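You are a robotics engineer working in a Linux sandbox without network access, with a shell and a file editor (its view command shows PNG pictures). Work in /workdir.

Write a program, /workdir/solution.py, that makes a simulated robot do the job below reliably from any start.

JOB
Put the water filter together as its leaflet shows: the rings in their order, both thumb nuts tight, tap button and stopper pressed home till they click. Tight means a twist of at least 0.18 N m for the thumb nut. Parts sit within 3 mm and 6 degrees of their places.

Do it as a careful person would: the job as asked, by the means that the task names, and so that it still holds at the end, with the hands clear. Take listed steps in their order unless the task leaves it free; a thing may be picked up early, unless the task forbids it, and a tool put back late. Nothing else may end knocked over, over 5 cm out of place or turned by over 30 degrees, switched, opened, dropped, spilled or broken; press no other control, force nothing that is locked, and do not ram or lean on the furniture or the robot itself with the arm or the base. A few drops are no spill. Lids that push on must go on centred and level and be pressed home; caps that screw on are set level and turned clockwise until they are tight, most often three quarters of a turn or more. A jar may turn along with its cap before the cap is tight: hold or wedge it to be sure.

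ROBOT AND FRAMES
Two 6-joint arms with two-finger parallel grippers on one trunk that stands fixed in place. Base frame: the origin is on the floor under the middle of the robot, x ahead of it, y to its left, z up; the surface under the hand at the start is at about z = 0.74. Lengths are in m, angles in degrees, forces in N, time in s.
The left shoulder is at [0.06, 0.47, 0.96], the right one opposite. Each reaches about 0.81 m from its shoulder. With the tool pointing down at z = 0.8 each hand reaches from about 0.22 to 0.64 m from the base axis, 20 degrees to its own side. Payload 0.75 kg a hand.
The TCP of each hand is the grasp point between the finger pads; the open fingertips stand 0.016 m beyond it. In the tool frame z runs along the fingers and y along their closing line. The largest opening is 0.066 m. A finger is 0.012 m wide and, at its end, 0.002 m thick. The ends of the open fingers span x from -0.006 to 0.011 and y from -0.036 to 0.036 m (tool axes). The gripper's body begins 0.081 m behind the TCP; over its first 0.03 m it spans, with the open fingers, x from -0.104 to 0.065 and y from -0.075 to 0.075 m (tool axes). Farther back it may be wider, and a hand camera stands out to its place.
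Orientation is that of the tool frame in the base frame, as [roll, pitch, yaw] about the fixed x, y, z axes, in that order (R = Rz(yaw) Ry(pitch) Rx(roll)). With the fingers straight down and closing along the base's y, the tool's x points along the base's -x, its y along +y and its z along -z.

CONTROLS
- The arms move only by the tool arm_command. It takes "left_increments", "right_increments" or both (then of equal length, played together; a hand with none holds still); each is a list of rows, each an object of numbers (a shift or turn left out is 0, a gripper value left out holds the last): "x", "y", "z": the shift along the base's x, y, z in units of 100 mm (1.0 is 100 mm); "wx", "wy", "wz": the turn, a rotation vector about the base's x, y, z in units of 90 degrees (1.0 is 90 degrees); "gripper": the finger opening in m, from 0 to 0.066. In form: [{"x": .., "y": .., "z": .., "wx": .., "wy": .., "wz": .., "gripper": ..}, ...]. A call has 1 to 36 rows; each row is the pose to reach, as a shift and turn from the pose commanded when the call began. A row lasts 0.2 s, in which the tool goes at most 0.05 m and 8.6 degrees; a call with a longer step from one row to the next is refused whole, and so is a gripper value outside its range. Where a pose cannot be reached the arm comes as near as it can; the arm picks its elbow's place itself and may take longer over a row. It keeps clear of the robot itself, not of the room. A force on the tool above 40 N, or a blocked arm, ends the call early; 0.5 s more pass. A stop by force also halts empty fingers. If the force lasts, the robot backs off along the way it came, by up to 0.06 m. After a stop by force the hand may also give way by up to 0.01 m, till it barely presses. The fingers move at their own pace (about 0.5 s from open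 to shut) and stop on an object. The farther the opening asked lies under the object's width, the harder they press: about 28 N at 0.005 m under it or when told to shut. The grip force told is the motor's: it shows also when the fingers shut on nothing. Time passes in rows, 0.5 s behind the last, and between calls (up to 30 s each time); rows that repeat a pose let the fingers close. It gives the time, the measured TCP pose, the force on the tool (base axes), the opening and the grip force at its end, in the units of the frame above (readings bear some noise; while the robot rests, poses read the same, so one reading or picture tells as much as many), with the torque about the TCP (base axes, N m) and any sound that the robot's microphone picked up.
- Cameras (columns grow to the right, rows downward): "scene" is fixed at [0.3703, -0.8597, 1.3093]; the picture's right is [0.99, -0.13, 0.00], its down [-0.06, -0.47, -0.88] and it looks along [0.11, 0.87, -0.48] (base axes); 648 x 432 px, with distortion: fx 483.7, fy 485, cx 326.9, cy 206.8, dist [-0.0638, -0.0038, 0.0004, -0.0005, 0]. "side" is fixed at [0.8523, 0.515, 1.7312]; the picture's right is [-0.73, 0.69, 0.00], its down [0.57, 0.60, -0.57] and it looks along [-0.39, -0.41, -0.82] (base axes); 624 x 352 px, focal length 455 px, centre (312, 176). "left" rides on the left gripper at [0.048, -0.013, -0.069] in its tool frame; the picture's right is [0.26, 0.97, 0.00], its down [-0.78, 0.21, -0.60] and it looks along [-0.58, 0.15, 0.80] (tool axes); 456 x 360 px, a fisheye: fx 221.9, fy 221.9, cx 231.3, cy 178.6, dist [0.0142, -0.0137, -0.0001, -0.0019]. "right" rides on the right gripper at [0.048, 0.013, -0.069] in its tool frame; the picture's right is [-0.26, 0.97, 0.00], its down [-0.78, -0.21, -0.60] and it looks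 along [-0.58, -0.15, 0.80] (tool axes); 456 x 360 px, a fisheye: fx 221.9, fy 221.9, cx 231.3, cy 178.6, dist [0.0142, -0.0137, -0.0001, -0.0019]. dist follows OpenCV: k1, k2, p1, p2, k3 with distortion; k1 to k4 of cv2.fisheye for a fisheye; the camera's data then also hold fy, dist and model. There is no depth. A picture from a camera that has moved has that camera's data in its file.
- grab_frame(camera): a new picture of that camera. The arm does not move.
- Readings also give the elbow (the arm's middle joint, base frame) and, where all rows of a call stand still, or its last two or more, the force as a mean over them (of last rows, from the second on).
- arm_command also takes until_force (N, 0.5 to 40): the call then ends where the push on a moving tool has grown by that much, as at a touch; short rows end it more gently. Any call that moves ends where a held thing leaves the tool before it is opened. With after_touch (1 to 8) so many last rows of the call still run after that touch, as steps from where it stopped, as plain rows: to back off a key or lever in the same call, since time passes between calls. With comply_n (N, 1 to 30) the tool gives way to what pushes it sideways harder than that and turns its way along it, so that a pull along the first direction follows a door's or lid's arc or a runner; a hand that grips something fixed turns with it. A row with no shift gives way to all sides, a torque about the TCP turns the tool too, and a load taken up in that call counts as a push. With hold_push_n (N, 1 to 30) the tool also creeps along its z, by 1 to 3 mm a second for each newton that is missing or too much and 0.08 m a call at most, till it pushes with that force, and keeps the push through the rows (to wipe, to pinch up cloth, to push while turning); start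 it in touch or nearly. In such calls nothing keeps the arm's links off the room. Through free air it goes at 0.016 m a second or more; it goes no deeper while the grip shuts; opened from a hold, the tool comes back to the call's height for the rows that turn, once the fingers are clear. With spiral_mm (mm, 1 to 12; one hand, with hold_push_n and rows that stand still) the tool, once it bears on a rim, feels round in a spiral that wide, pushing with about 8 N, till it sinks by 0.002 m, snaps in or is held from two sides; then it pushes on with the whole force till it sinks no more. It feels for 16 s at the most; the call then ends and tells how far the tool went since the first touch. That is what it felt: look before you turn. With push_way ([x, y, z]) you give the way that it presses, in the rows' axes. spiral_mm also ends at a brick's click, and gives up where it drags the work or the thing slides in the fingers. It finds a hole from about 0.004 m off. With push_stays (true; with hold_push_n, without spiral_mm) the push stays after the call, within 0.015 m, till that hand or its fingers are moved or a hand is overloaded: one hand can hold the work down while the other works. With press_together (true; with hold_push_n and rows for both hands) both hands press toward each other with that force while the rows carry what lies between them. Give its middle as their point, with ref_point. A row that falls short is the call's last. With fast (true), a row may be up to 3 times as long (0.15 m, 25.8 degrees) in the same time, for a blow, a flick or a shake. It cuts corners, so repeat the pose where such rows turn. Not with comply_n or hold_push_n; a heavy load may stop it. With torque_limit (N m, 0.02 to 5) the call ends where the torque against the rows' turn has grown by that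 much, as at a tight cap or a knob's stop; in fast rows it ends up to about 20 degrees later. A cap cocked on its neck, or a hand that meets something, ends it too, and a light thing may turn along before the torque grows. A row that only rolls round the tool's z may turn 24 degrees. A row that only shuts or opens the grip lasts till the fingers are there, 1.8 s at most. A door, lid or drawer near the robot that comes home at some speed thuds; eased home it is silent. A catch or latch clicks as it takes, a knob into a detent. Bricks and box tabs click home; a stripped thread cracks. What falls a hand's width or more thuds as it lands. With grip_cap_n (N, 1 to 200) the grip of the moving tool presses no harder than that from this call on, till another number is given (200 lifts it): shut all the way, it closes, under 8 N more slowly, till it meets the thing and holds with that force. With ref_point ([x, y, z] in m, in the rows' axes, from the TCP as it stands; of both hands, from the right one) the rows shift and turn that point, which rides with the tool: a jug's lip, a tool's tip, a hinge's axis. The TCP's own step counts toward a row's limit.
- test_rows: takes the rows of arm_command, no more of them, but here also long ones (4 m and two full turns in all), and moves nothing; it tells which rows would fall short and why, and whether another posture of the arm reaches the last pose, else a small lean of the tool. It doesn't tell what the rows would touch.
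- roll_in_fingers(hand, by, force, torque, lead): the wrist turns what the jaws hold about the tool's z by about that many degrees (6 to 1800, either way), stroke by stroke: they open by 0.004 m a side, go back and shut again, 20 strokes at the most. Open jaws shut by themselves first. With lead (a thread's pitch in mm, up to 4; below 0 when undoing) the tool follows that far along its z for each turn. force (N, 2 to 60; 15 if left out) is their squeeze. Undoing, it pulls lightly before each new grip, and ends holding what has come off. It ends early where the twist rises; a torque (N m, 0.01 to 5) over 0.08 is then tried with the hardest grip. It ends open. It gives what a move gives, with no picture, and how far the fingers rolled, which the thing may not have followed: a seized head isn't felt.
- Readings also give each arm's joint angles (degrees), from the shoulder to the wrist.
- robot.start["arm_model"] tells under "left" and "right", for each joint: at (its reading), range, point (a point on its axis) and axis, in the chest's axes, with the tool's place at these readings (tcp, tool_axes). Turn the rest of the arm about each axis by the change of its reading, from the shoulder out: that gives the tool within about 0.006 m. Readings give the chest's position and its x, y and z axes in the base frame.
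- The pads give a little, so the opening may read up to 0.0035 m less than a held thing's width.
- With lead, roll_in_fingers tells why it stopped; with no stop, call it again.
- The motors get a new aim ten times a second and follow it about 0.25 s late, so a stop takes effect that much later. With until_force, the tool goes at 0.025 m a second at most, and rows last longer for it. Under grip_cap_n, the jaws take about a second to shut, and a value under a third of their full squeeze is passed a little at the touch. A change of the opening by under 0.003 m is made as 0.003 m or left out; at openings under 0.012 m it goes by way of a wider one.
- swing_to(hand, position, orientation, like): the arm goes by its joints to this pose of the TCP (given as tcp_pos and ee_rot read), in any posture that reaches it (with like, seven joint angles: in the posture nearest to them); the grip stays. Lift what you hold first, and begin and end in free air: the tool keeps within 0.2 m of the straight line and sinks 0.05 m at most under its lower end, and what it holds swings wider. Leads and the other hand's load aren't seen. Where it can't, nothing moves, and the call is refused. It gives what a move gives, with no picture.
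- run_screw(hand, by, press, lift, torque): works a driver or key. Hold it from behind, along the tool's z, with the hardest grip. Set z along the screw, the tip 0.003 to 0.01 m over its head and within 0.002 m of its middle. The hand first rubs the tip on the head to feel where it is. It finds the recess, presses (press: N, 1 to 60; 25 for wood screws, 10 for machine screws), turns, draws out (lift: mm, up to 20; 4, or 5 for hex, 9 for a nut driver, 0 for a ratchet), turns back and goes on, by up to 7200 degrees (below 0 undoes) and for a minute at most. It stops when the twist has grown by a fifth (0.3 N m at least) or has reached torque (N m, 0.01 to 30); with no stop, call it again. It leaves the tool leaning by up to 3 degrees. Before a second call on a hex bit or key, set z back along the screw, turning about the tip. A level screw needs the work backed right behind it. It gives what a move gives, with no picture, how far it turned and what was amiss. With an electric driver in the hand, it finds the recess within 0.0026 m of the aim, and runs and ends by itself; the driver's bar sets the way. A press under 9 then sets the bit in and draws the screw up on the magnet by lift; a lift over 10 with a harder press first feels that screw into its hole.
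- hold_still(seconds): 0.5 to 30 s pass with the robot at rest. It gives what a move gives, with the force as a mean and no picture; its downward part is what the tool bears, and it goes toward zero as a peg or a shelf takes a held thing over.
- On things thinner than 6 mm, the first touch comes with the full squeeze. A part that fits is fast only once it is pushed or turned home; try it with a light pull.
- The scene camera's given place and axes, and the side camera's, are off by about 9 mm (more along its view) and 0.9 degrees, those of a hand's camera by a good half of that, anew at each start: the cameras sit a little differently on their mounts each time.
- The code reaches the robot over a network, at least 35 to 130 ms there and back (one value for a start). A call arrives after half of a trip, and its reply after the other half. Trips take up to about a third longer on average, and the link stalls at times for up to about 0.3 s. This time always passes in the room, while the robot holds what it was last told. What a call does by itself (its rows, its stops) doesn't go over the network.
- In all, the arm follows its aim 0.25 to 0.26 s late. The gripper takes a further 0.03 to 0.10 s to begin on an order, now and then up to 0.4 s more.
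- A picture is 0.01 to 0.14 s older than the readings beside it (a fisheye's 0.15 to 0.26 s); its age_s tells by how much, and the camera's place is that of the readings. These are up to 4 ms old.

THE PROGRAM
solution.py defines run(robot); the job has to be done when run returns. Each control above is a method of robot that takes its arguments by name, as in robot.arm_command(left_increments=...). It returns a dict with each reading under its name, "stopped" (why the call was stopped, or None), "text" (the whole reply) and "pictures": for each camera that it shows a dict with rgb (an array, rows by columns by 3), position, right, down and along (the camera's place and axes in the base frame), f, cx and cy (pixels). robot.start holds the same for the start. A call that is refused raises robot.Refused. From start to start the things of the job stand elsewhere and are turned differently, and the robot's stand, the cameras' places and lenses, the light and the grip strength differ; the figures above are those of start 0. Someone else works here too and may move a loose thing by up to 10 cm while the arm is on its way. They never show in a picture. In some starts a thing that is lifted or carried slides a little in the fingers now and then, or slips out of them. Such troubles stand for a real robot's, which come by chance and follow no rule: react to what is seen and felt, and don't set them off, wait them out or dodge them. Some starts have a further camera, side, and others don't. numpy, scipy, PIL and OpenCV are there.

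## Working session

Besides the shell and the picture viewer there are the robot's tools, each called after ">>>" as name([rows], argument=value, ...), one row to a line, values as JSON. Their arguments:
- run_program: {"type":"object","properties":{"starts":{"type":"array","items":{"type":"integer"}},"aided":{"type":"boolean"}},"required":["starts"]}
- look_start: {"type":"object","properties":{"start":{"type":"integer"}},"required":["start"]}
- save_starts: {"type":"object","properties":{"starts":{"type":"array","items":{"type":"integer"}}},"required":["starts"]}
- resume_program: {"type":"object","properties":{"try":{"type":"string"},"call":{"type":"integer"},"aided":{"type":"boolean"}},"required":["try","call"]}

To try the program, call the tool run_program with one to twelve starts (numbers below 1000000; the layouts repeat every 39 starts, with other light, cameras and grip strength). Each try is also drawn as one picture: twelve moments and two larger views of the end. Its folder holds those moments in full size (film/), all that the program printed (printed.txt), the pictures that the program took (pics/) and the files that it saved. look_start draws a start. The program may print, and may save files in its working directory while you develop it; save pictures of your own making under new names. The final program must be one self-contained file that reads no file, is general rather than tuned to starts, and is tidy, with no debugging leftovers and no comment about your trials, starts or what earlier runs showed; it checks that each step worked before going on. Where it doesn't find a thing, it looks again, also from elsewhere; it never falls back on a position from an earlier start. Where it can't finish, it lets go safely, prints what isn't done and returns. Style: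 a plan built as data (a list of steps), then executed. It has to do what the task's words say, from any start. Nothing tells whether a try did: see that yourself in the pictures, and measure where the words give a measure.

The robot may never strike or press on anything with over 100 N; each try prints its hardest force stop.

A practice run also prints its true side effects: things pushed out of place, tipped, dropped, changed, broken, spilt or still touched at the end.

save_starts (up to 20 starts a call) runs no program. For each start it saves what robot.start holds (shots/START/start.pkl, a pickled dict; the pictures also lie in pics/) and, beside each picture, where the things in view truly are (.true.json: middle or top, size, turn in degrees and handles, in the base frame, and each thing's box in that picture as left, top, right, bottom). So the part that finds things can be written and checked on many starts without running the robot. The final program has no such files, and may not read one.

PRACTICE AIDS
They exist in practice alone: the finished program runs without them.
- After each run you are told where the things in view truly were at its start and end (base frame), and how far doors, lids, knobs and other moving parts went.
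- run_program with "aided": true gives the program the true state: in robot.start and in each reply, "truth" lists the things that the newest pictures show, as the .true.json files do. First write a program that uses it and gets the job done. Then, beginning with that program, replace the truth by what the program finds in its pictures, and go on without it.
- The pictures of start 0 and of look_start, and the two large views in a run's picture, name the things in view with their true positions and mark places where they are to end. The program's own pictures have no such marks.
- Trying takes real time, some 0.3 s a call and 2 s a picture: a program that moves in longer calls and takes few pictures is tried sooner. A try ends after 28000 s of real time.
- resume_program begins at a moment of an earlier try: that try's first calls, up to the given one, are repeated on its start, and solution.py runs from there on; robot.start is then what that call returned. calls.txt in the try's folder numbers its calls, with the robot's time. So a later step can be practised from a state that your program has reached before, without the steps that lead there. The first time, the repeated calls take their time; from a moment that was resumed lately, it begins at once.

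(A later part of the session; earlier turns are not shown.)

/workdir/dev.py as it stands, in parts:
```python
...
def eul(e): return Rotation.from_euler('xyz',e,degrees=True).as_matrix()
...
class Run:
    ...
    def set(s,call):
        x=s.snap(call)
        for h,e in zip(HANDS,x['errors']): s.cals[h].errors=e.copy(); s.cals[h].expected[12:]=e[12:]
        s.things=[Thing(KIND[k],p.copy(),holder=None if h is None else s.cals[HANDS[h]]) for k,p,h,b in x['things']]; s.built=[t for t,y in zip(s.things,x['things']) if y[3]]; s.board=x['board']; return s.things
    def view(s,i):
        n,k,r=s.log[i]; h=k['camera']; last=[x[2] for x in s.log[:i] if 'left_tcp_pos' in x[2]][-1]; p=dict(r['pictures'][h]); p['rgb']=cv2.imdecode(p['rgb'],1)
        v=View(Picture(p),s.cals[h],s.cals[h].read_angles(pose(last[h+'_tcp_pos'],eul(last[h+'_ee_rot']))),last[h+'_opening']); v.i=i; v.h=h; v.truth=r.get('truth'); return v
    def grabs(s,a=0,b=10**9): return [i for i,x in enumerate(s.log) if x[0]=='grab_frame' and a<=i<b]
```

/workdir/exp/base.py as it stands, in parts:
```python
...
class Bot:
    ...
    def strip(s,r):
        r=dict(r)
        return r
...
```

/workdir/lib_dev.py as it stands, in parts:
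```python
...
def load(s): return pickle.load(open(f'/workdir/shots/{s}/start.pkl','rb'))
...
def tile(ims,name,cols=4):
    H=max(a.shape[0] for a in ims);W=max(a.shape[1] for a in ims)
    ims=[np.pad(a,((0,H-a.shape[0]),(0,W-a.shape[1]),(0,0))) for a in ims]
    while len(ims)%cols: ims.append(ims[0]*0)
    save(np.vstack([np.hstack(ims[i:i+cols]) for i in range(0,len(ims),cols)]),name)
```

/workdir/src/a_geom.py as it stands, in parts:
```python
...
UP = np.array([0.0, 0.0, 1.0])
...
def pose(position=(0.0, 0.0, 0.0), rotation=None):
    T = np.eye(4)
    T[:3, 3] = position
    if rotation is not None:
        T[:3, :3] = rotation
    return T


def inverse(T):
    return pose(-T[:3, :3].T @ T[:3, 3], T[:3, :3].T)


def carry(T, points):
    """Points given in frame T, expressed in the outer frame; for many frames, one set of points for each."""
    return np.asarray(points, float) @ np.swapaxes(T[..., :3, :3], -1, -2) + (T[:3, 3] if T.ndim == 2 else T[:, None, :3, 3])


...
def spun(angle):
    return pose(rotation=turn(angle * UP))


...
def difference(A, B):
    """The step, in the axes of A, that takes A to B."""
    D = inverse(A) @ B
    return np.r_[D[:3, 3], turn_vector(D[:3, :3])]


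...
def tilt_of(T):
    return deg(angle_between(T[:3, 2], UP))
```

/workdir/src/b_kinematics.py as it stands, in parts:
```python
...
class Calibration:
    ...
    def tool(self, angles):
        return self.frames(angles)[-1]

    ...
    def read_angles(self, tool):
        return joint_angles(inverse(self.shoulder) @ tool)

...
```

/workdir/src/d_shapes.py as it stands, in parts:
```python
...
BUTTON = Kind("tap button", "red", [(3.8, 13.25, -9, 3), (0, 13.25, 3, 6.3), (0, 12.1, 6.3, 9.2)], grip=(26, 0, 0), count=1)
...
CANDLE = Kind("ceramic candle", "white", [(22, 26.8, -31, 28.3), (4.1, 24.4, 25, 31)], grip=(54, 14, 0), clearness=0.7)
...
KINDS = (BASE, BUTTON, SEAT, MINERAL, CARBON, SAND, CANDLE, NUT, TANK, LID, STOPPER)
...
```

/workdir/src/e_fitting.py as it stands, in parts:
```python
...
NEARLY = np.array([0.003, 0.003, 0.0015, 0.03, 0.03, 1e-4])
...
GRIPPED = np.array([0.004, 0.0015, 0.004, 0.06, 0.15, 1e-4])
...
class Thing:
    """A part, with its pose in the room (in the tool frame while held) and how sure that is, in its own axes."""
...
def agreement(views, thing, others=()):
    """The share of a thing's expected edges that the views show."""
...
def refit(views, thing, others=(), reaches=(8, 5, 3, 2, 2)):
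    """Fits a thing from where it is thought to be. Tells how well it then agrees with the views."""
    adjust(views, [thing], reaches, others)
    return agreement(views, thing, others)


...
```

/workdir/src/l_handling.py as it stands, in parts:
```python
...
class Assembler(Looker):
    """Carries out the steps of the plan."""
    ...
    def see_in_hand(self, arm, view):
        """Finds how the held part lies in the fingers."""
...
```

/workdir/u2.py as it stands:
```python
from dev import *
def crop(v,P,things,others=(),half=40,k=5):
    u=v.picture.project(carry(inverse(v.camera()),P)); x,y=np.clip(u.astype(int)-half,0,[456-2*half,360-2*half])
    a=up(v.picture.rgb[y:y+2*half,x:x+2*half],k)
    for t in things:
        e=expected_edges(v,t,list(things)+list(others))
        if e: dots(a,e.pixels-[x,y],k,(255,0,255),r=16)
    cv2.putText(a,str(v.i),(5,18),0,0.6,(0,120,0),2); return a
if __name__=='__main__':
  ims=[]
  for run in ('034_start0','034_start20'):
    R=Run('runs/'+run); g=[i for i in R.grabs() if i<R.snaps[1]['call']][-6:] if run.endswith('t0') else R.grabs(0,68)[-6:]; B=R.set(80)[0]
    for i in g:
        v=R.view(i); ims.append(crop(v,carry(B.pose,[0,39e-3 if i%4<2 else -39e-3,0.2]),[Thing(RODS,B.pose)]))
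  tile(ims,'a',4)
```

```bash
cd /workdir && for s in 20 9 2; do echo == $s; sed -n '/^tighten/,$p' runs/038_start$s/out.txt | cut -c1-130 | sed 's/the commanded pose.*//' | head -42; done
```

```text
== 20
tighten [985 1539s] tighten a thumb nut 39
  =plan_stroke right  128deg lean42 
  =base_stands  True a0.43 
  =close_in -0.0006436 aside[0.7 0.4] 
  =stroke  32/32 p0 [542.4 -79.7 971. ] a0.75 off[-1.9 -0.1 -1. ] M0.12 true[0.542, -0.078, 0.971] yaw-87.0 
  =stroke  32/32 p0 [542.4 -80.6 971. ] a0.70 off[ 0.8 -0.8  2.3] M0.21 true[0.542, -0.079, 0.971] yaw149.0 
  =stroke  32/32 p0 [543.3 -81.1 970.3] a0.71 off[-1.2 -0.1  3. ] M0.21 true[0.543, -0.079, 0.971] yaw27.0 
  =stroke  32/32 p0 [545.1 -81.7 969.9] a0.71 off[-0.2 -2.9  0.8] M0.22 true[0.545, -0.08, 0.97] yaw-97.0 
  =stroke  32/32 p0 [545.2 -83.7 969.7] a0.72 off[ 0.6 -1.   2.2] M0.17 true[0.545, -0.082, 0.97] yaw137.0 
  =stroke  32/32 p0 [546.7 -84.8 969.3] a0.69 off[0.9 0.3 3. ] M0.22 true[0.546, -0.082, 0.969] yaw12.0 
  =stroke  32/32 p0 [547.2 -84.7 968.7] a0.70 off[ 0.8 -0.5  2.8] M0.14 true[0.547, -0.083, 0.969] yaw-111.0 
  =stroke  32/32 p0 [548.  -84.8 968.6] a0.74 off[-0.6  0.3  2.8] M0.17 true[0.547, -0.083, 0.968] yaw130.0 
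  =stroke  32/32 p0 [548.5 -84.9 967.9] a0.76 off[-1.5 -0.8  2.3] M0.15 true[0.548, -0.083, 0.968] yaw3.0 
  =stroke  32/32 p0 [547.8 -84.7 967.5] a0.75 off[ 0.1 -0.9  9.1] M0.15 true[0.548, -0.083, 0.968] yaw-121.0 
  =stroke  32/32 p0 [548.1 -85.5 966.9] a0.72 off[ 1.  -0.8  3.1] M0.25 true[0.548, -0.084, 0.967] yaw117.0 
  =stroke  32/32 p0 [548.  -86.2 966.5] a0.70 off[ 1.  -0.4  3.2] M0.17 true[0.548, -0.084, 0.967] yaw-4.0 
  =stroke  32/32 p12 [548.8 -86.7 966.2] a0.72 off[1.  0.1 2.3] M0.24 true[0.548, -0.085, 0.966] yaw-131.0 
  =stroke  32/32 p12 [548.7 -87.2 965.7] a0.75 off[ 0.3 -0.3  2.4] M0.13 true[0.548, -0.085, 0.966] yaw105.0 
  =stroke  32/32 p12 [548.7 -87.4 965.3] a0.76 off[0.3 0.7 0.1] M0.21 true[0.548, -0.086, 0.965] yaw-18.0 
  =stroke  32/32 p12 [548.7 -87.8 964.9] a0.78 off[ 0.1 -0.2  1.6] M0.2 true[0.548, -0.086, 0.965] yaw-140.0 
  =stroke  32/32 p12 [548.9 -88.3 964.6] a0.81 off[-1.3  0.8  1.1] M0.21 true[0.548, -0.086, 0.965] yaw92.0 
  =stroke  32/32 p12 [548.6 -88.1 963.9] a0.80 off[-2.8  0.7  3.1] M0.15 true[0.548, -0.086, 0.964] yaw-33.0 
  !! 1125 None stopped in row 8 (right hand): the torque grew by the amount asked; 
  =stroke  6/32 p12 [549.  -88.1 963.7] a0.73 off[1.2 1.7 8.8] M-0.34 true[0.548, -0.086, 0.964] yaw-142.0 
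  XX stroke Trouble the fingers missed the thumb nut
recover [1130 1888s] 
find_base_again [1133 1892s] 
  =measure_base  False [541.6 -41.5] -179.4 a0.24 
  =measure_base  True [547.2 -49.9] -179.0 a0.52 
  =measure_base  True [547.3 -49.9] -179.2 a0.46 
tighten [1211 2084s] tighten a thumb nut 39
  =plan_stroke right  132deg lean42 
  =base_stands  True a0.43 
  =close_in 0.0005285 aside[ 0.7 -0.4] 
  !! 1226 None stopped in row 15 (right hand): the torque grew by the amount asked; 
  =stroke  13/33 p12 [547.8 -94.1 966.3] a0.53 off[1.9 8.  2.7] M-0.29 true[0.548, -0.087, 0.964] yaw-168.0 
  XX stroke Trouble the fingers missed the thumb nut
recover [1231 2120s] 
find_base_again [1234 2124s] 
  =measure_base  True [545.8 -50.5] -178.6 a0.45 
tighten [1249 2173s] tighten a thumb nut 39
  =plan_stroke right  132deg lean42 
== 9
tighten [809 1361s] tighten a thumb nut 39
  =plan_stroke left  88deg lean48 
  =base_stands  True a0.32 
  =close_in 0.000141 aside[-0.1 -0.1] 
  XX stroke Trouble the fingers missed the thumb nut
recover [822 1375s] 
find_base_again [825 1379s] 
  =measure_base  True [563.2  50.3] -177.0 a0.43 
tighten [838 1418s] tighten a thumb nut 39
  =plan_stroke left  88deg lean48 
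  =base_stands  False a0.37 
  XX tighten Trouble the base is not where it was
recover [841 1430s] 
find_base_again [844 1434s] 
  =measure_base  True [562.9  50.4] -176.7 a0.41 
tighten [857 1472s] tighten a thumb nut 39
  =plan_stroke left  88deg lean48 
  =base_stands  False a0.36 
  XX tighten Trouble the base is not where it was
recover [860 1484s] 
find_base_again [863 1488s] 
  =measure_base  True [563.1  50.2] -177.0 a0.43 
tighten [876 1527s] tighten a thumb nut 39
  =plan_stroke left  88deg lean48 
  =base_stands  False a0.34 
  XX tighten Trouble the base is not where it was
recover [879 1538s] 
find_base_again [882 1542s] 
  =measure_base  True [563.   50.1] -176.7 a0.40 
tighten [895 1581s] tighten a thumb nut 39
  =plan_stroke left  88deg lean48 
  =base_stands  False a0.36 
  XX tighten Trouble the base is not where it was
recover [898 1593s] 
find_base_again [901 1596s] 
  =measure_base  True [563.1  50.1] -177.0 a0.44 
tighten [914 1635s] tighten a thumb nut 39
  =plan_stroke left  88deg lean48 
  =base_stands  True a0.33 
  =close_in -0.0004849 aside[-0.1  0.3] 
  =stroke  22/22 p0 [567.1  10.8 968.6] a0.30 off[-1.8 -0.3  0.3] M0.14 true[0.569, 0.013, 0.971] yaw-25.0 
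  =stroke  22/22 p0 [564.6  11.6 971. ] a0.78 off[ 0.  -1.7 -5.2] M0.02 true[0.569, 0.012, 0.971] yaw-109.0 
== 2
tighten [893 1347s] tighten a thumb nut 39
  =plan_stroke right  116deg lean48 
  =base_stands  True a0.42 
  =close_in 0.0002975 aside[-0.1 -0.2] 
  =stroke  29/29 p0 [509.1  -2.1 971.8] a0.80 off[-1.7  0.3 -3.4] M0.2 true[0.51, -0.009, 0.971] yaw44.0 
  =stroke  29/29 p0 [509.5  -2.7 971.5] a0.85 off[0.1 0.4 5.6] M0.16 true[0.51, -0.01, 0.971] yaw-70.0 
  =stroke  29/29 p0 [509.8  -3.  971. ] a0.86 off[-0.6  1.5  2.2] M0.1 true[0.511, -0.01, 0.971] yaw-180.0 
  =stroke  29/29 p0 [510.3  -3.5 970.6] a0.83 off[0.5 0.3 1.8] M0.19 true[0.511, -0.01, 0.97] yaw67.0 
  =stroke  29/29 p0 [510.   -3.2 970.3] a0.83 off[-1.1  1.1  0.6] M0.24 true[0.511, -0.01, 0.97] yaw-38.0 
  =stroke  29/29 p0 [510.1  -3.5 970. ] a0.84 off[ 0.4  1.6 -2.4] M0.21 true[0.511, -0.01, 0.97] yaw-150.0 
  =stroke  29/29 p0 [510.3  -4.1 969.7] a0.83 off[-0.1  1.8  2.4] M0.23 true[0.511, -0.01, 0.969] yaw99.0 
  =stroke  29/29 p0 [510.1  -3.4 969.3] a0.87 off[ 0.3  1.5 -5.2] M0.06 true[0.511, -0.01, 0.969] yaw-12.0 
  =stroke  29/29 p0 [510.   -3.5 968.6] a0.83 off[ 0.7  2.2 -0. ] M0.17 true[0.511, -0.01, 0.968] yaw-125.0 
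  =stroke  29/29 p0 [510.2  -3.1 968.4] a0.85 off[-0.6  0.7  0.4] M0.16 true[0.511, -0.01, 0.968] yaw124.0 
  =stroke  29/29 p0 [510.5  -3.5 968.2] a0.86 off[1.9 1.1 0.6] M0.17 true[0.511, -0.01, 0.968] yaw12.0 
  =stroke  29/29 p0 [510.4  -3.4 967.6] a0.86 off[ 1.2  1.7 -3. ] M0.08 true[0.511, -0.01, 0.967] yaw-99.0 
  =stroke  29/29 p0 [510.6  -3.2 967.2] a0.85 off[-0.4  0.6  4.8] M0.15 true[0.511, -0.01, 0.967] yaw147.0 
  =stroke  29/29 p12 [510.1  -3.6 966.7] a0.83 off[-0.3  0.6  2.2] M0.28 true[0.511, -0.01, 0.966] yaw35.0 
  =stroke  29/29 p12 [510.8  -3.9 966.4] a0.86 off[-0.6 -0.2 -2.5] M0.03 true[0.512, -0.011, 0.966] yaw-78.0 
  =stroke  29/29 p12 [511.   -4.  965.9] a0.86 off[ 0.6 -0.1 -2. ] M0.2 true[0.512, -0.011, 0.966] yaw172.0 
  =stroke  29/29 p12 [511.   -4.2 965.8] a0.85 off[-0.3 -0.2  1.6] M0.25 true[0.512, -0.011, 0.965] yaw58.0 
  =stroke  29/29 p12 [510.4  -4.3 965.2] a0.87 off[ 0.1  0.6 -0.1] M0.28 true[0.511, -0.011, 0.965] yaw-52.0 
  =stroke  29/29 p12 [510.3  -4.5 965. ] a0.82 off[-1.8 -0.7  0. ] M0.29 true[0.511, -0.012, 0.964] yaw-167.0 
  !! 1021 None stopped in row 25 (right hand): the torque grew by the amount asked; 
  =stroke  24/29 p12 [510.   -5.  964.5] a0.85 off[ 1.9  1.4 10.8] M-0.29 true[0.511, -0.012, 0.964] yaw83.0 
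  XX stroke Trouble the fingers missed the thumb nut
recover [1026 1716s] 
find_base_again [1029 1720s] 
  =measure_base  True [515.7  32.9] 170.8 a0.49 
tighten [1044 1767s] tighten a thumb nut 39
  =plan_stroke right  116deg lean48 
  =base_stands  True a0.44 
  =close_in 0.0001824 aside[0.2 0.2] 
  !! 1057 None stopped in row 8 (right hand): the torque grew by the amount asked; 
  =stroke  6/29 p12 [510.2 -10.4 966.7] a0.51 off[0.4 7.3 6.8] M-0.62 true[0.511, -0.012, 0.964] yaw-17.0 
  XX stroke Trouble the fingers missed the thumb nut
recover [1062 1794s] 
find_base_again [1065 1798s] 
  =measure_base  True [514.2  31.5] 172.1 a0.47 
tighten [1080 1845s] tighten a thumb nut 39
  =plan_stroke right  116deg lean48 
  =base_stands  True a0.38 
```

```bash
cd /workdir && cut -c1-150 runs/038_start0/out.txt | grep -v -E "^  search" | head -70; echo; sed -n '/fit a ceramic candle -39/,$p' runs/038_start7/out.txt | cut -c1-150 | head -30
```

```text
survey [1 0s] 
prepare [70 179s] 
fit [70 179s] fit the tap button 0
  rec 0.5783 tap button[342.8, 307.4, 761.0]t0
  =inspect tap button[342.8, 307.4, 761.0]t0 from tap button[342.0, 307.3, 761.0]t0  
  =plan_move left lean6 c0.8 ->FINAL  
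  pick [76 223s] tap button[342.8, 307.4, 761.0]t0 left lean6 c0.8 ->FINAL
    =close_in 0.0002157 aside[-0.1  0.4] 
    =see_in_hand  [ 6.9 -0.9  6.4] ax[14.1 -5.9] a0.70 op26.4 
  =see_in_hand  [ 7.5 -1.   8. ] ax[13.4 -5.6] a0.64 op26.4 
  =base_stands  True a0.42 
  line_up [96 259s] left fit the tap button 0
    =close_in -0.0007425 aside[ 0.1 -0.3] 
    =see_in_hand  [ 7.8 -0.8  7.5] ax[13.9 -8.9] a0.58 op26.4 
    =close_in 0.0005474 aside[-0.7 -0.6] 
    =see_in_hand  [ 7.6 -0.9  7.8] ax[13.5 -7.2] a0.61 op26.4 
    =close_in -1.286e-05 aside[-0.6 -0.1] 
    =see_in_hand  [ 7.8 -0.9  7.6] ax[13.6 -6.8] a0.56 op26.4 
  =lower 0.01281  
  =see_in_hand  [ 7.7 -0.9  7.7] ax[13.4 -6.2] a0.66 op26.4 
  =base_stands  True a0.43 
  line_up [140 305s] left fit the tap button 0
    =close_in 0.000694 aside[0.2 0.1] 
    =see_in_hand  [ 7.9 -0.9  7.4] ax[13.9 -7.7] a0.59 op26.4 
  =lower 0.01282  
  =see_in_hand  [ 7.5 -1.   8. ] ax[12.8 -6.2] a0.63 op26.4 
  find_base_again [159 327s] 
    =measure_base  True [437.4  95.5] 177.3 a0.59 
  line_up [172 368s] left fit the tap button 0
    =close_in -0.0009261 aside[ 0.1 -0.3] 
    =see_in_hand  [ 7.8 -1.   7.4] ax[13.7 -6.9] a0.56 op26.4 
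  =lower 0.01283  
  =see_in_hand  [ 6.9 -0.6  8.9] ax[11.6 -6.8] a0.65 op26.4 
  line_up [193 404s] left fit the tap button 0
    =close_in 0.003532 aside[0.3 0.3] 
    =see_in_hand  [ 7.8 -0.7  7.3] ax[14.2 -9.2] a0.58 op26.4 
    =close_in 0.005486 aside[-0.2 -0.1] 
    =see_in_hand  [ 7.5 -0.8  7.8] ax[14.4 -8.8] a0.56 op26.4 
  =lower 0.02036  
  =see_in_hand  [ 7.5 -0.8  7.8] ax[14.6 -8.1] a0.62 op26.4 
  line_up [221 433s] left fit the tap button 0
    =close_in 0.0003845 aside[ 0.  -0.2] 
    =see_in_hand  [ 7.7 -0.9  7.6] ax[14.1 -8.2] a0.63 op26.4 
  =lower 0.01286  
  =see_in_hand  [ 7.5 -0.7  7.7] ax[14.4 -8.9] a0.63 op26.4 
  line_up [241 454s] left fit the tap button 0
    =close_in 0.001768 aside[-0.8 -0.8] 
    =see_in_hand  [ 7.6 -0.8  7.7] ax[14.1 -8.3] a0.63 op26.4 
    =close_in 0.0006938 aside[-0.5 -0.9] 
    =see_in_hand  [ 7.7 -0.9  7.5] ax[13.8 -7.8] a0.58 op26.4 
    =close_in 0.0009171 aside[ 0.  -0.4] 
    =see_in_hand  [ 7.5 -0.9  7.9] ax[13.4 -7.7] a0.65 op26.4 
  =lower 0.01253  
  =see_in_hand  [ 7.7 -0.8  7.5] ax[14.5 -8.6] a0.65 op26.4 
  line_up [292 505s] left fit the tap button 0
    =close_in 0.001582 aside[-1.3  0.5] 
    =see_in_hand  [ 7.3 -0.9  8.1] ax[13.1 -7.9] a0.58 op26.4 
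    =close_in 0.0007569 aside[-1.   1.5] 
    =see_in_hand  [ 7.5 -1.   7.9] ax[13.3 -7.5] a0.56 op26.4 
    =close_in 0.003251 aside[-0.   0.1] 
    =see_in_hand  [ 7.4 -1.1  7.9] ax[14.2 -6.5] a0.60 op26.4 
  =lower 0.0184  
  =see_in_hand  [ 7.5 -0.7  7.9] ax[14.4 -9.4] a0.66 op26.4 
  line_up [337 550s] left fit the tap button 0
    =close_in -0.0001031 aside[-0.4  1.1] 
    =see_in_hand  [ 7.5 -1.   7.9] ax[13.3 -7.4] a0.54 op26.4 
    =close_in 0.0009314 aside[-0.5  1.2] 
    =see_in_hand  [ 7.4 -0.9  8. ] ax[12.8 -7.5] a0.59 op26.4 
    =close_in 0.001879 aside[0.2 0.2] 
    =see_in_hand  [ 7.5 -1.   7.8] ax[14.2 -6.8] a0.59 op26.4 

fit [552 1007s] fit a ceramic candle -39
  search [552 1007s] 
  rec 0.5774 ceramic candle[636.9, 159.5, 783.1]t0
  =inspect ceramic candle[636.9, 159.5, 783.1]t0 from ceramic candle[636.6, 159.4, 783.0]t0 true[1.1, -6.5, -0.1]t0 
  =plan_move left lean42 c1.4 ->FINAL  
  pick [557 1022s] ceramic candle[636.9, 159.5, 783.1]t0 left lean42 c1.4 ->FINAL
    XX pick Trouble the ceramic candle is no longer where it was
recover [560 1034s] 
find_base_again [563 1038s] 
  =measure_base  True [588.6  13.1] -175.1 a0.52 
fit [577 1085s] fit a ceramic candle -39
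  search [577 1085s] 
  rec 0.5943 ceramic candle[636.9, 159.7, 783.0]t0
  =inspect ceramic candle[636.9, 159.7, 783.0]t0 from ceramic candle[636.9, 159.5, 783.1]t0 true[1.1, -6.7, -0.0]t0 
  =plan_move left lean42 c1.4 ->FINAL  
  pick [581 1093s] ceramic candle[636.9, 159.7, 783.0]t0 left lean42 c1.4 ->FINAL
    XX pick Trouble the ceramic candle is no longer where it was
recover [584 1105s] 
find_base_again [587 1109s] 
  =measure_base  True [588.5  13.3] -175.2 a0.53 
fit [601 1156s] fit a ceramic candle -39
  search [601 1156s] 
  rec 0.5944 ceramic candle[636.7, 159.2, 783.0]t0
  =inspect ceramic candle[636.7, 159.2, 783.0]t0 from ceramic candle[636.9, 159.7, 783.0]t0 true[1.3, -6.2, -0.0]t0 
  =plan_move left lean42 c1.4 ->FINAL  
  pick [605 1164s] ceramic candle[636.7, 159.2, 783.0]t0 left lean42 c1.4 ->FINAL
    XX pick Trouble the ceramic candle is no longer where it was
recover [608 1177s] 
find_base_again [611 1180s] 
  =measure_base  True [588.4  13.1] -175.1 a0.53 
```

```bash
cd /workdir && cat > w4.py <<'E'
from u2 import *
ims=[]
R=Run('runs/038_start0')
for i in R.grabs(70,100)+R.grabs(100,140)[:1]:
    T=R.set(i+1); v=R.view(i); b=[t for t in T if t.kind is BUTTON][0]
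    P=carry(v.tool(),b.place) if b.holder else b.place
    ims+=[crop(v,P,[],half=50,k=4),crop(v,P,[b],T,half=50,k=4)]
R=Run('runs/038_start7')
for i in R.grabs(552,560)[-2:]:
    T=R.set(i+1); v=R.view(i); b=[t for t in T if t.kind is CANDLE and t not in R.built][0]
    ims+=[crop(v,b.place,[],half=100,k=2),crop(v,b.place,[b],T,half=100,k=2)]; print(agreement([v],b,T),refit([v],replace(b,spread=NEARLY),T))
tile(ims,'a',4)
E
python w4.py; sed -n '70,200p' runs/038_start0/out.txt | cut -c1-150 | head -30
```

```text
0.5688809890193866 0.7413228164819562
0.6150329093484221 0.7085571106707089
    =see_in_hand  [ 7.4 -0.9  8. ] ax[12.8 -7.5] a0.59 op26.4 
    =close_in 0.001879 aside[0.2 0.2] 
    =see_in_hand  [ 7.5 -1.   7.8] ax[14.2 -6.8] a0.59 op26.4 
  =lower 0.01661  
  =see_in_hand  [ 7.6 -0.9  7.7] ax[13.7 -7.3] a0.67 op26.4 
  line_up [378 592s] left fit the tap button 0
    =close_in 0.004859 aside[ 0.4 -0.2] 
    =see_in_hand  [ 7.5 -0.9  7.8] ax[13.  -7.4] a0.54 op26.4 
  =lower 0.0127  
  XX fit Trouble the tap button does not go on
recover [395 612s] 
  XX recover Trouble there is no place to put the tap button down
recover [397 614s] 
  XX recover Trouble there is no place to put the tap button down
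recover [399 617s] 
  XX recover Trouble there is no place to put the tap button down
recover [401 620s] 
  XX recover Trouble there is no place to put the tap button down
recover [403 622s] 
  XX recover Trouble there is no place to put the tap button down
recover [405 625s] 
  XX recover Trouble there is no place to put the tap button down
recover [407 627s] 
  XX recover Trouble there is no place to put the tap button down
turned [] cpu 80.86
```

View /workdir/v/a.png

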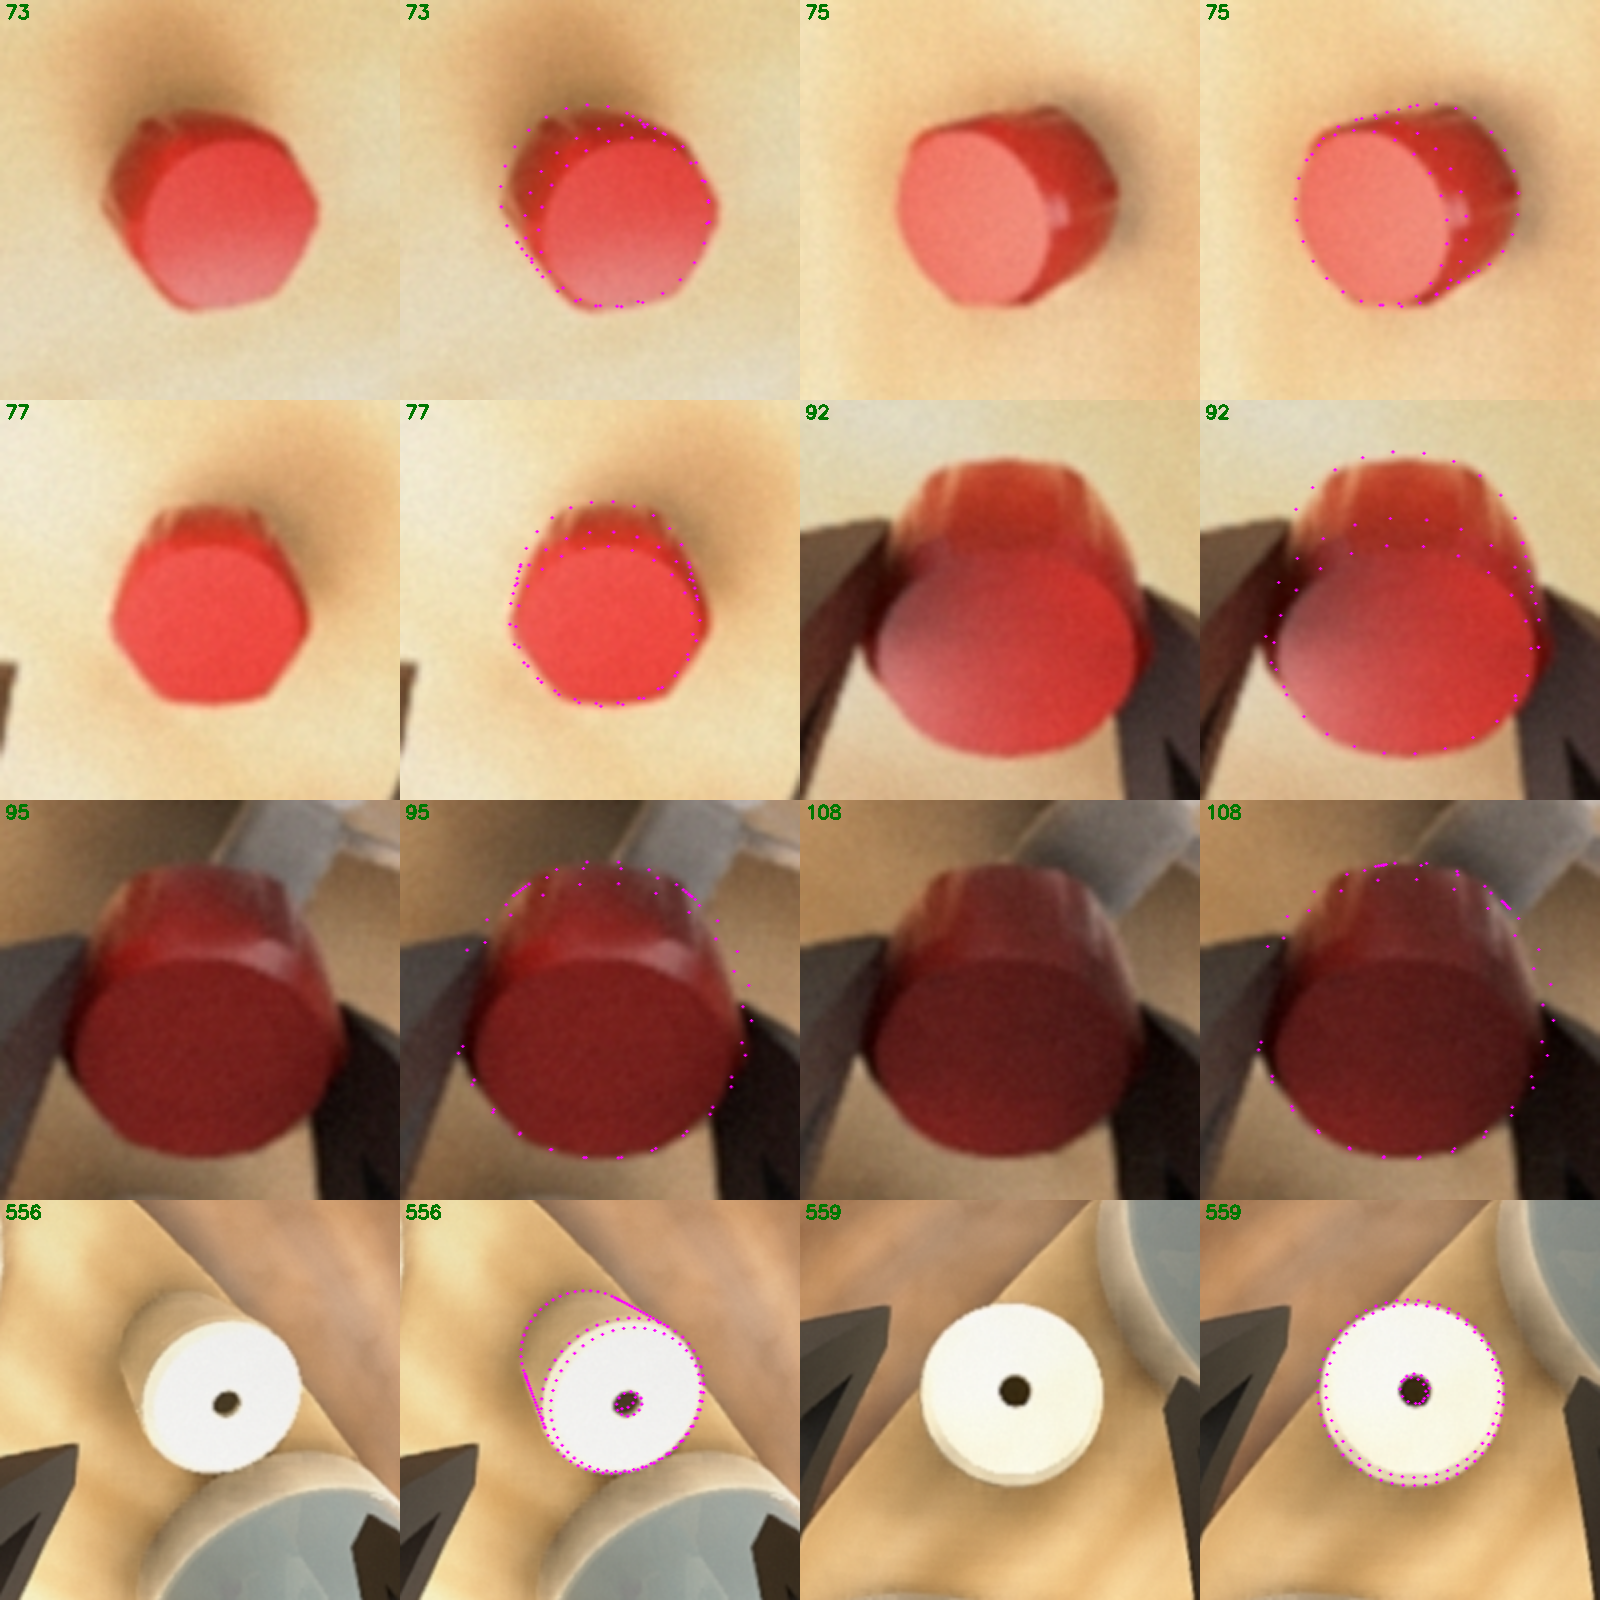

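```bash
cd /workdir && cat > summ.py <<'E'
import sys,glob,re
for d in sorted(sum((glob.glob(f'runs/{a}*') for a in sys.argv[1:]),[])):
    try: L=open(d+'/out.txt').read().split('\n')
    except: continue
    out=[]; cur=None; xx={}
    for l in L:
        m=re.match(r'(survey|prepare|fit|press|tighten) \[(\d+) (\d+)s\] ?(.*)',l)
        if m:
            w=m[4].split(); name=m[1] if not w else m[1][0]+':'+w[2][:4].replace('tap','btn')+('-' if w[-1]=='-39' else '')
            if w and w[2]=='tank': name='f:lid'
            if not cur or cur['n']!=name: cur=dict(n=name,c=int(m[2]),ev=[]); out.append(cur)
        elif cur:
            s=l.strip(); ev=cur['ev']
            if s.startswith('XX'): ev.append('X('+' '.join(s.split()[3:]).replace('the ','')[:38]+')')
            elif s.startswith('line_up'): ev.append('L')
            elif s.startswith('=see_in_hand') and ev and ev[-1][0]=='L' and l.startswith('    '): ev[-1]+='.'
            elif s.startswith('set_down'): ev.append('S')
            elif s.startswith('fetch'): ev.append('F')
            elif s.startswith('draw_base'): ev.append('D')
            elif s.startswith('find_base_again'): ev.append('B')
            elif s.startswith('=inspect  from'): ev.append('?')
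            elif s.startswith('=stroke'): ev.append('s') if not(ev and ev[-1][0]=='s') else ev.__setitem__(-1,'s%d'%(int(ev[-1][1:] or 1)+1))
            elif s.startswith('!!') and 'torque' in s: ev.append('T')
            elif s.startswith('!!') and 'snap' not in s: ev.append('!('+' '.join(s.split()[2:]).replace('None','').replace('stopped in row','')[:50]+')')
    print(d[5:],' | '.join(f"{o['n']}@{o['c']} "+' '.join(o['ev'][:14]) for o in out if o['ev'] not in ([],['L.'],['L..'],['L...'])),'|| last',out[-1]['n'] if out else '',L[-2][:60])
E
python summ.py 038 | cut -c1-900
```

```text
038_start0 f:btn@70 L... L. B L. L.. L. L... L... L... L. X(tap button does not go on) X(there is no place to put tap button do) X(there is no place to put tap button do) X(there is no place to put tap button do) || last f:btn turned [] cpu 80.86
038_start2 f:rubb-@185 L. L.... | f:sand-@569 L.... | f:cera-@695 L..... | f:thum-@822 L.... | t:thum@893 s19 T s X(fingers missed thumb nut) B T s X(fingers missed thumb nut) B T s X(fingers missed thumb nut) B T || last t:thum turned [1800] cpu 121.15
038_start20 f:mine@218 L.... | f:carb@349 L.... | f:cera@546 L. L... B L.. L.. | f:cera-@694 L... L.. B L. L... | f:thum-@908 L..... | t:thum@985 s18 T s X(fingers missed thumb nut) B T s X(fingers missed thumb nut) B T s X(fingers missed thumb nut) B T || last t:thum turned [1800] cpu 135.95
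038_start3 f:sand@415 ? L.. | f:cera@535 L.. L.... | f:cera-@638 L. L.. B L.. | t:thum@837 s9 T s X(fingers missed thumb nut) B X(SVD did not converge) || last t:thum turned [1800] cpu 116.83
038_start7 f:cera-@552 X(ceramic candle is no longer where it w) B X(ceramic candle is no longer where it w) B X(ceramic candle is no longer where it w) B X(ceramic candle is no longer where it w) B X(ceramic candle is no longer where it w) B X(ceramic candle is no longer where it w) B X(ceramic candle is no longer where it w) || last f:cera- turned [] cpu 108.12
038_start9 f:btn@69 ? ? L. | f:mine@231 L.... | f:cera-@613 S L.. | t:thum@809 X(fingers missed thumb nut) B X(base is not where it was) B X(base is not where it was) B X(base is not where it was) B X(base is not where it was) B s26 T s X(fingers missed thumb nut) || last t:thum turned [1800] cpu 135.68
```

```bash
cd /workdir && for s in 20 3; do sed -n '/fit a ceramic candle 39/,/fit a thumb nut 39/p' runs/038_start$s/out.txt | cut -c1-130 | grep -E "^fit|plan_move|see_in|lower|check"; done; grep -h -A6 "pick.*candle" runs/038_start{2,7,9}/out.txt | grep -E "pick|see_in" | cut -c1-110 | head -24
```

```text
fit [546 932s] fit a ceramic candle 39
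  =plan_move right lean30 c0.8 ->FINAL  
    =see_in_hand  [ 9.8  0.1 24. ] ax[-31.8  -0.1] a0.97 op52.8 
  =see_in_hand  [10.  -0.3 24. ] ax[-31.8  -0.2] a1.06 op52.8 
    =see_in_hand  [10.  -0.2 24. ] ax[-31.8  -0.2] a1.06 op52.8 
  =lower 0.01598  
  =see_in_hand  [10.4 -0.2 23.7] ax[-33.8  -0.1] a1.06 op52.8 
    =see_in_hand  [10.4 -0.2 23.7] ax[-33.8  -0.2] a1.07 op52.8 
    =see_in_hand  [10.4 -0.2 23.7] ax[-33.8  -0.2] a1.06 op52.8 
    =see_in_hand  [10.4 -0.2 23.7] ax[-33.8  -0.2] a1.08 op52.8 
  =lower 0.0168  
  =see_in_hand  [10.9 -0.2 23.2] ax[-35.8  -0.2] a1.05 op52.8 
    =see_in_hand  [11.8 -0.1 26.3] ax[-34.4  -0.7] a1.03 op52.8 
    =see_in_hand  [11.7 -0.1 26.4] ax[-34.5  -0.5] a1.04 op52.8 
  =lower 0.01686  
  =see_in_hand  [12.  -0.2 26.9] ax[-29.8  -0.6] a0.99 op52.8 
    =see_in_hand  [12.  -0.1 26.9] ax[-29.8  -0.6] a1.00 op52.8 
    =see_in_hand  [12.  -0.1 26.9] ax[-29.9  -0.5] a1.01 op52.8 
  =lower 0.0003027  
  =check  1 miss[2.1 1.6 0. ] a0.98 true[-1.3, 1.0, 1.0]t1 
fit [694 1147s] fit a ceramic candle -39
  =plan_move left lean42 c1.0 ->FINAL  
    =see_in_hand  [11.2  0.2 19.9] ax[-43.3   0.4] a0.81 op53.6 
  =see_in_hand  [11.2  0.3 20. ] ax[-43.3   0.2] a0.98 op53.6 
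    =see_in_hand  [11.3  0.4 20. ] ax[-43.3   0.4] a0.97 op53.6 
    =see_in_hand  [11.3  0.4 20. ] ax[-43.3   0.4] a1.01 op53.6 
    =see_in_hand  [11.2  0.4 20.1] ax[-43.4   0.2] a0.95 op53.6 
  =lower 0.01703  
  =see_in_hand  [11.5  0.3 19.5] ax[-45.    0.3] a1.03 op53.6 
    =see_in_hand  [11.8  0.3 19.4] ax[-45.1   0.3] a0.98 op53.6 
    =see_in_hand  [11.8  0.2 19.1] ax[-44.9   0.3] a0.93 op53.6 
  =lower 0.01721  
  =see_in_hand  [11.9  0.3 19.1] ax[-45.9   0.4] a1.06 op53.6 
    =see_in_hand  [11.9  0.2 19. ] ax[-45.8   0.3] a1.07 op53.6 
  =lower 0.01727  
  =see_in_hand  [12.1  0.2 19. ] ax[-46.6   0.3] a1.04 op53.6 
    =see_in_hand  [12.1  0.2 18.9] ax[-46.6   0.3] a1.08 op53.6 
    =see_in_hand  [12.1  0.2 18.9] ax[-46.5   0.3] a1.06 op53.6 
    =see_in_hand  [12.1  0.2 19. ] ax[-46.5   0.3] a1.11 op53.6 
  =lower 0.0009347  
  =check  1 miss[ 1.4 -0.7  0. ] a1.11 true[-0.5, 2.2, 1.0]t1 
fit [859 1376s] fit a thumb nut 39
fit [535 986s] fit a ceramic candle 39
  =plan_move right lean18 c0.5 ->FINAL  
    =see_in_hand  [ 6.1 -0.7 24.4] ax[-19.5  -0.9] a0.67 op53.6 
  =see_in_hand  [ 5.9 -0.4 24.3] ax[-19.7  -0.5] a0.98 op53.6 
    =see_in_hand  [ 6.3 -0.3 24. ] ax[-19.9  -0.6] a1.01 op53.6 
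    =see_in_hand  [ 6.3 -0.3 23.9] ax[-19.8  -0.6] a0.97 op53.6 
  =lower 0.01617  
  =see_in_hand  [ 6.5 -0.4 24.1] ax[-22.2  -0.4] a0.99 op53.6 
    =see_in_hand  [ 6.6 -0.4 24. ] ax[-22.2  -0.4] a0.97 op53.6 
    =see_in_hand  [ 6.6 -0.4 24. ] ax[-22.2  -0.4] a0.96 op53.6 
    =see_in_hand  [ 6.6 -0.3 24. ] ax[-22.3  -0.4] a1.00 op53.6 
    =see_in_hand  [ 6.6 -0.3 24. ] ax[-22.3  -0.4] a0.97 op53.6 
  =lower -6.794e-05  
  =check  1 miss[1.8 0.6 0. ] a0.92 true[-6.3, 3.5, 0.5]t2 
fit [638 1129s] fit a ceramic candle -39
  =plan_move left lean22 c0.5 ->FINAL  
    =see_in_hand  [ 7.8  0.5 23.6] ax[-23.7   0.6] a1.06 op53.3 
  =see_in_hand  [ 7.9  0.4 23.7] ax[-23.7   0.7] a1.04 op53.3 
    =see_in_hand  [ 8.   0.5 23.7] ax[-23.7   0.6] a1.04 op53.3 
  =lower 0.01572  
  =see_in_hand  [ 8.1  0.5 23.7] ax[-24.5   0.5] a1.05 op53.3 
    =see_in_hand  [ 8.1  0.5 23.6] ax[-24.5   0.4] a1.05 op53.3 
    =see_in_hand  [ 8.2  0.5 23.6] ax[-24.5   0.5] a1.03 op53.3 
  =lower 0.01476  
  =see_in_hand  [ 8.3  0.5 23.6] ax[-25.4   0.4] a1.04 op53.3 
    =see_in_hand  [ 8.4  0.6 23.5] ax[-25.5   0.3] a1.04 op53.3 
    =see_in_hand  [ 8.4  0.6 23.5] ax[-25.5   0.3] a1.04 op53.3 
  =lower 0.0001288  
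  =check  1 miss[0.2 0.1 0. ] a0.98 true[-6.4, 2.9, 0.6]t2 
fit [750 1317s] fit a thumb nut 39
  pick [651 1037s] ceramic candle[369.7, -101.4, 783.3]t0 left lean36 c0.6 ->FINAL
    =see_in_hand  [ 9.1  0.7 22.2] ax[-37.5   0.1] a0.91 op53.4 
  =see_in_hand  [ 9.1  0.7 22. ] ax[-37.4   0.1] a0.91 op53.4 
  pick [699 1101s] ceramic candle[364.5, 226.4, 783.1]t0 left lean30 c0.9 ->FINAL
    =see_in_hand  [10.2  0.6 23.5] ax[-31.1   0.2] a0.90 op53.1 
  =see_in_hand  [10.5  0.7 23.8] ax[-31.6   0.2] a0.89 op53.1 
  pick [510 944s] ceramic candle[476.6, -125.7, 783.0]t0 right lean48 c1.0 ->FINAL
    =see_in_hand  [12.6  0.  19.7] ax[-49.3   0.2] a1.01 op53.1 
  =see_in_hand  [12.8  0.  19.4] ax[-49.2   0.2] a1.08 op53.1 
  pick [557 1022s] ceramic candle[636.9, 159.5, 783.1]t0 left lean42 c1.4 ->FINAL
    XX pick Trouble the ceramic candle is no longer where it was
  pick [581 1093s] ceramic candle[636.9, 159.7, 783.0]t0 left lean42 c1.4 ->FINAL
    XX pick Trouble the ceramic candle is no longer where it was
  pick [605 1164s] ceramic candle[636.7, 159.2, 783.0]t0 left lean42 c1.4 ->FINAL
    XX pick Trouble the ceramic candle is no longer where it was
  pick [631 1248s] ceramic candle[636.8, 159.5, 783.1]t0 left lean42 c1.4 ->FINAL
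    XX pick Trouble the ceramic candle is no longer where it was
  pick [655 1319s] ceramic candle[637.2, 159.3, 783.0]t0 left lean42 c1.4 ->FINAL
    XX pick Trouble the ceramic candle is no longer where it was
  pick [679 1391s] ceramic candle[637.0, 159.3, 783.0]t0 left lean42 c1.4 ->FINAL
    XX pick Trouble the ceramic candle is no longer where it was
  pick [703 1462s] ceramic candle[637.0, 159.3, 783.0]t0 left lean42 c1.4 ->FINAL
    XX pick Trouble the ceramic candle is no longer where it was
  pick [569 1014s] ceramic candle[379.3, 34.7, 783.1]t0 right lean48 c1.0 ->FINAL
```

```bash
cd /workdir && cat > w5.py <<'E'
from dev import *
def picks(runs):
    """first in-hand view of each pick, with the pose that the grasp geometry gives"""
    out=[]
    for run in runs:
        R=Run(run)
        for n,s in enumerate(R.snaps):
            if s['name']=='pick':
                nx=[x for x in R.snaps[n+1:] if x['name'] in('see_in_hand','recover')]
                if not nx or nx[0]['name']!='see_in_hand': continue
                c1=nx[0]['call']; R.set(s['call']); kind,P=s['thing'][0]; i=c1-1
                if R.log[i][0]!='grab_frame': continue
                v=R.view(i); h=v.h; j=[k for k in range(s['call'],c1) if R.log[k][0]=='arm_command' and R.log[k][1].get(h+'_increments',[{}])[-1].get('gripper')==0][-1]
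                r=R.log[j][2]; c=R.cals[h]; T=c.tool(c.read_angles(pose(r[h+'_tcp_pos'],eul(r[h+'_ee_rot']))))
                H=inverse(T)@P; H=H@spun(math.atan2(-H[1,0],H[1,1])); y=H[1,3]; H[1,3]=0
                nom=[p for k,p,hh,b in nx[0]['things'] if hh is not None][0]
                import copy; v.calibration=copy.deepcopy(c); v.known=(None,None)
                out.append(dict(run=run[5:],kind=kind,view=v,pose=H,nominal=nom,y=y,tilt=tilt_of(P),T=v.calibration.tool(v.angles)))
    return out
if __name__=='__main__':
    P=picks(sorted(sum((glob.glob(f'runs/{a}*') for a in sys.argv[1:]),[]))); pickle.dump(P,open('v/picks.pkl','wb')); print(len(P))
E
python w5.py 037 038; cat > w6.py <<'E'
from dev import *
import types
P=pickle.load(open('v/picks.pkl','rb'))
def test(kind,name=None,show=False):
    E=[]
    for p in P:
        if p['kind']!=(name or kind.name): continue
        v=p['view']; t=Thing(kind,p['nominal'].copy(),GRIPPED,v.calibration); arm=types.SimpleNamespace(held=t,tool=p['T'],opening=v.opening)
        try: Assembler.see_in_hand(None,arm,v)
        except Trouble: print('trouble')
        R=p['pose'][:3,:3]; d=difference(p['pose'],t.pose); top=R.T@(carry(t.pose,kind.top*UP)-carry(p['pose'],kind.top*UP)); s=np.sign(R[0,0])
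        e=np.r_[top*1e3*[s,s,1],np.degrees(d[3:5])*s,agreement([v],t)]; E.append(e)
        if show: print(p['run'],v.h,'lean %.0f'%(180-tilt_of(p['T'])),'tilt %.0f'%p['tilt'],e.round(2))
    E=np.array(E); m=np.median(E,0); print(kind.name,len(E),'median',m,'mad',1.5*np.median(abs(E-m),0),'max',abs(E).max(0))
if __name__=='__main__':
    for k in KINDS[1:8]: test(k,show=k in(BUTTON,CANDLE))
E
python w6.py
```

```text
90
037_start0 left lean 18 tilt 0 [ 0.28  0.08  2.41 -0.28  2.07  0.66]
037_start20 left lean 18 tilt 0 [-0.34 -0.41 -0.34  0.22  0.4   0.71]
038_start0 left lean 5 tilt 0 [ 8.29  2.02  5.32 -6.63 19.81  0.69]
038_start2 left lean 12 tilt 0 [-0.29 -0.74 -0.79  0.47  1.79  0.58]
038_start20 left lean 18 tilt 0 [-2.15 -0.33  0.21  0.51  1.61  0.71]
038_start3 left lean 23 tilt 36 [-1.61 -0.33  0.03 -0.32  1.02  0.68]
038_start7 left lean 42 tilt 0 [-1.55 -0.72 -0.11  0.89  0.82  0.68]
038_start9 right lean 30 tilt 0 [-1.96  0.37 -1.35 -0.66 -0.59  0.56]
tap button 8 median [-0.95 -0.33 -0.04 -0.03  1.31  0.68] mad [1.25 0.59 0.79 0.78 0.93 0.04] max [ 8.29  2.02  5.32  6.63 19.81  0.71]
rubber seat 14 median [-0.37 -0.28  0.35  0.06  0.08  0.85] mad [0.68 0.18 0.29 0.33 0.23 0.06] max [1.17 0.59 1.16 0.7  0.6  0.94]
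mineral ring 14 median [-0.38 -0.17  0.65  0.07  0.24  0.85] mad [0.88 0.31 0.59 0.37 0.18 0.07] max [1.52 0.53 1.61 4.56 4.91 0.93]
carbon ring 14 median [-0.25 -0.15  0.5   0.06  0.14  0.73] mad [0.33 0.35 0.39 0.23 0.36 0.09] max [1.5  0.59 0.88 3.65 0.58 0.9 ]
sand ring 14 median [-0.11 -0.21  0.57  0.03  0.13  0.86] mad [0.75 0.21 0.44 0.17 0.34 0.06] max [1.26 0.49 1.66 0.71 0.59 0.92]
037_start0 left lean 23 tilt 0 [-1.67 -1.04 -0.55  0.62 -1.81  0.98]
037_start0 left lean 6 tilt 0 [-1.62 -1.04 -0.14  0.59 -1.45  0.82]
037_start20 right lean 30 tilt 0 [-1.72  0.15  0.17 -0.53 -1.79  0.99]
037_start20 left lean 42 tilt 0 [-0.75 -0.82  1.28  0.8  -1.31  0.85]
038_start2 left lean 36 tilt 0 [-2.18 -0.96 -0.27  0.42 -1.61  0.91]
038_start2 left lean 29 tilt 0 [-1.05 -0.81  0.03  0.35 -1.46  0.9 ]
038_start20 right lean 30 tilt 0 [-2.06  0.14 -0.25 -0.47 -1.74  0.97]
038_start20 left lean 42 tilt 0 [-0.02 -0.49  0.32  0.46 -1.44  0.81]
038_start3 right lean 18 tilt 0 [-1.8   1.06 -0.89 -0.77 -1.68  0.67]
038_start3 left lean 22 tilt 2 [-0.62 -0.91  0.09  0.8   0.26  1.06]
038_start7 right lean 48 tilt 0 [-0.45  0.1   1.12 -0.23 -1.16  1.01]
038_start9 right lean 48 tilt 0 [-0.    0.29  0.65 -0.75 -0.86  1.06]
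038_start9 left lean 18 tilt 0 [-1.92 -0.96 -0.83  0.88 -1.64  1.03]
038_start9 left lean 30 tilt 0 [-1.52 -0.83 -0.61  0.5  -1.96  0.9 ]
ceramic candle 14 median [-1.57 -0.81 -0.06  0.44 -1.54  0.94] mad [0.76 0.34 0.65 0.54 0.32 0.12] max [2.18 1.06 1.28 0.88 1.96 1.06]
thumb nut 12 median [-0.21 -0.25  1.08  0.33  0.11  0.75] mad [0.53 0.17 0.56 0.85 0.36 0.06] max [1.74 0.53 2.65 2.67 4.11 0.81]
```

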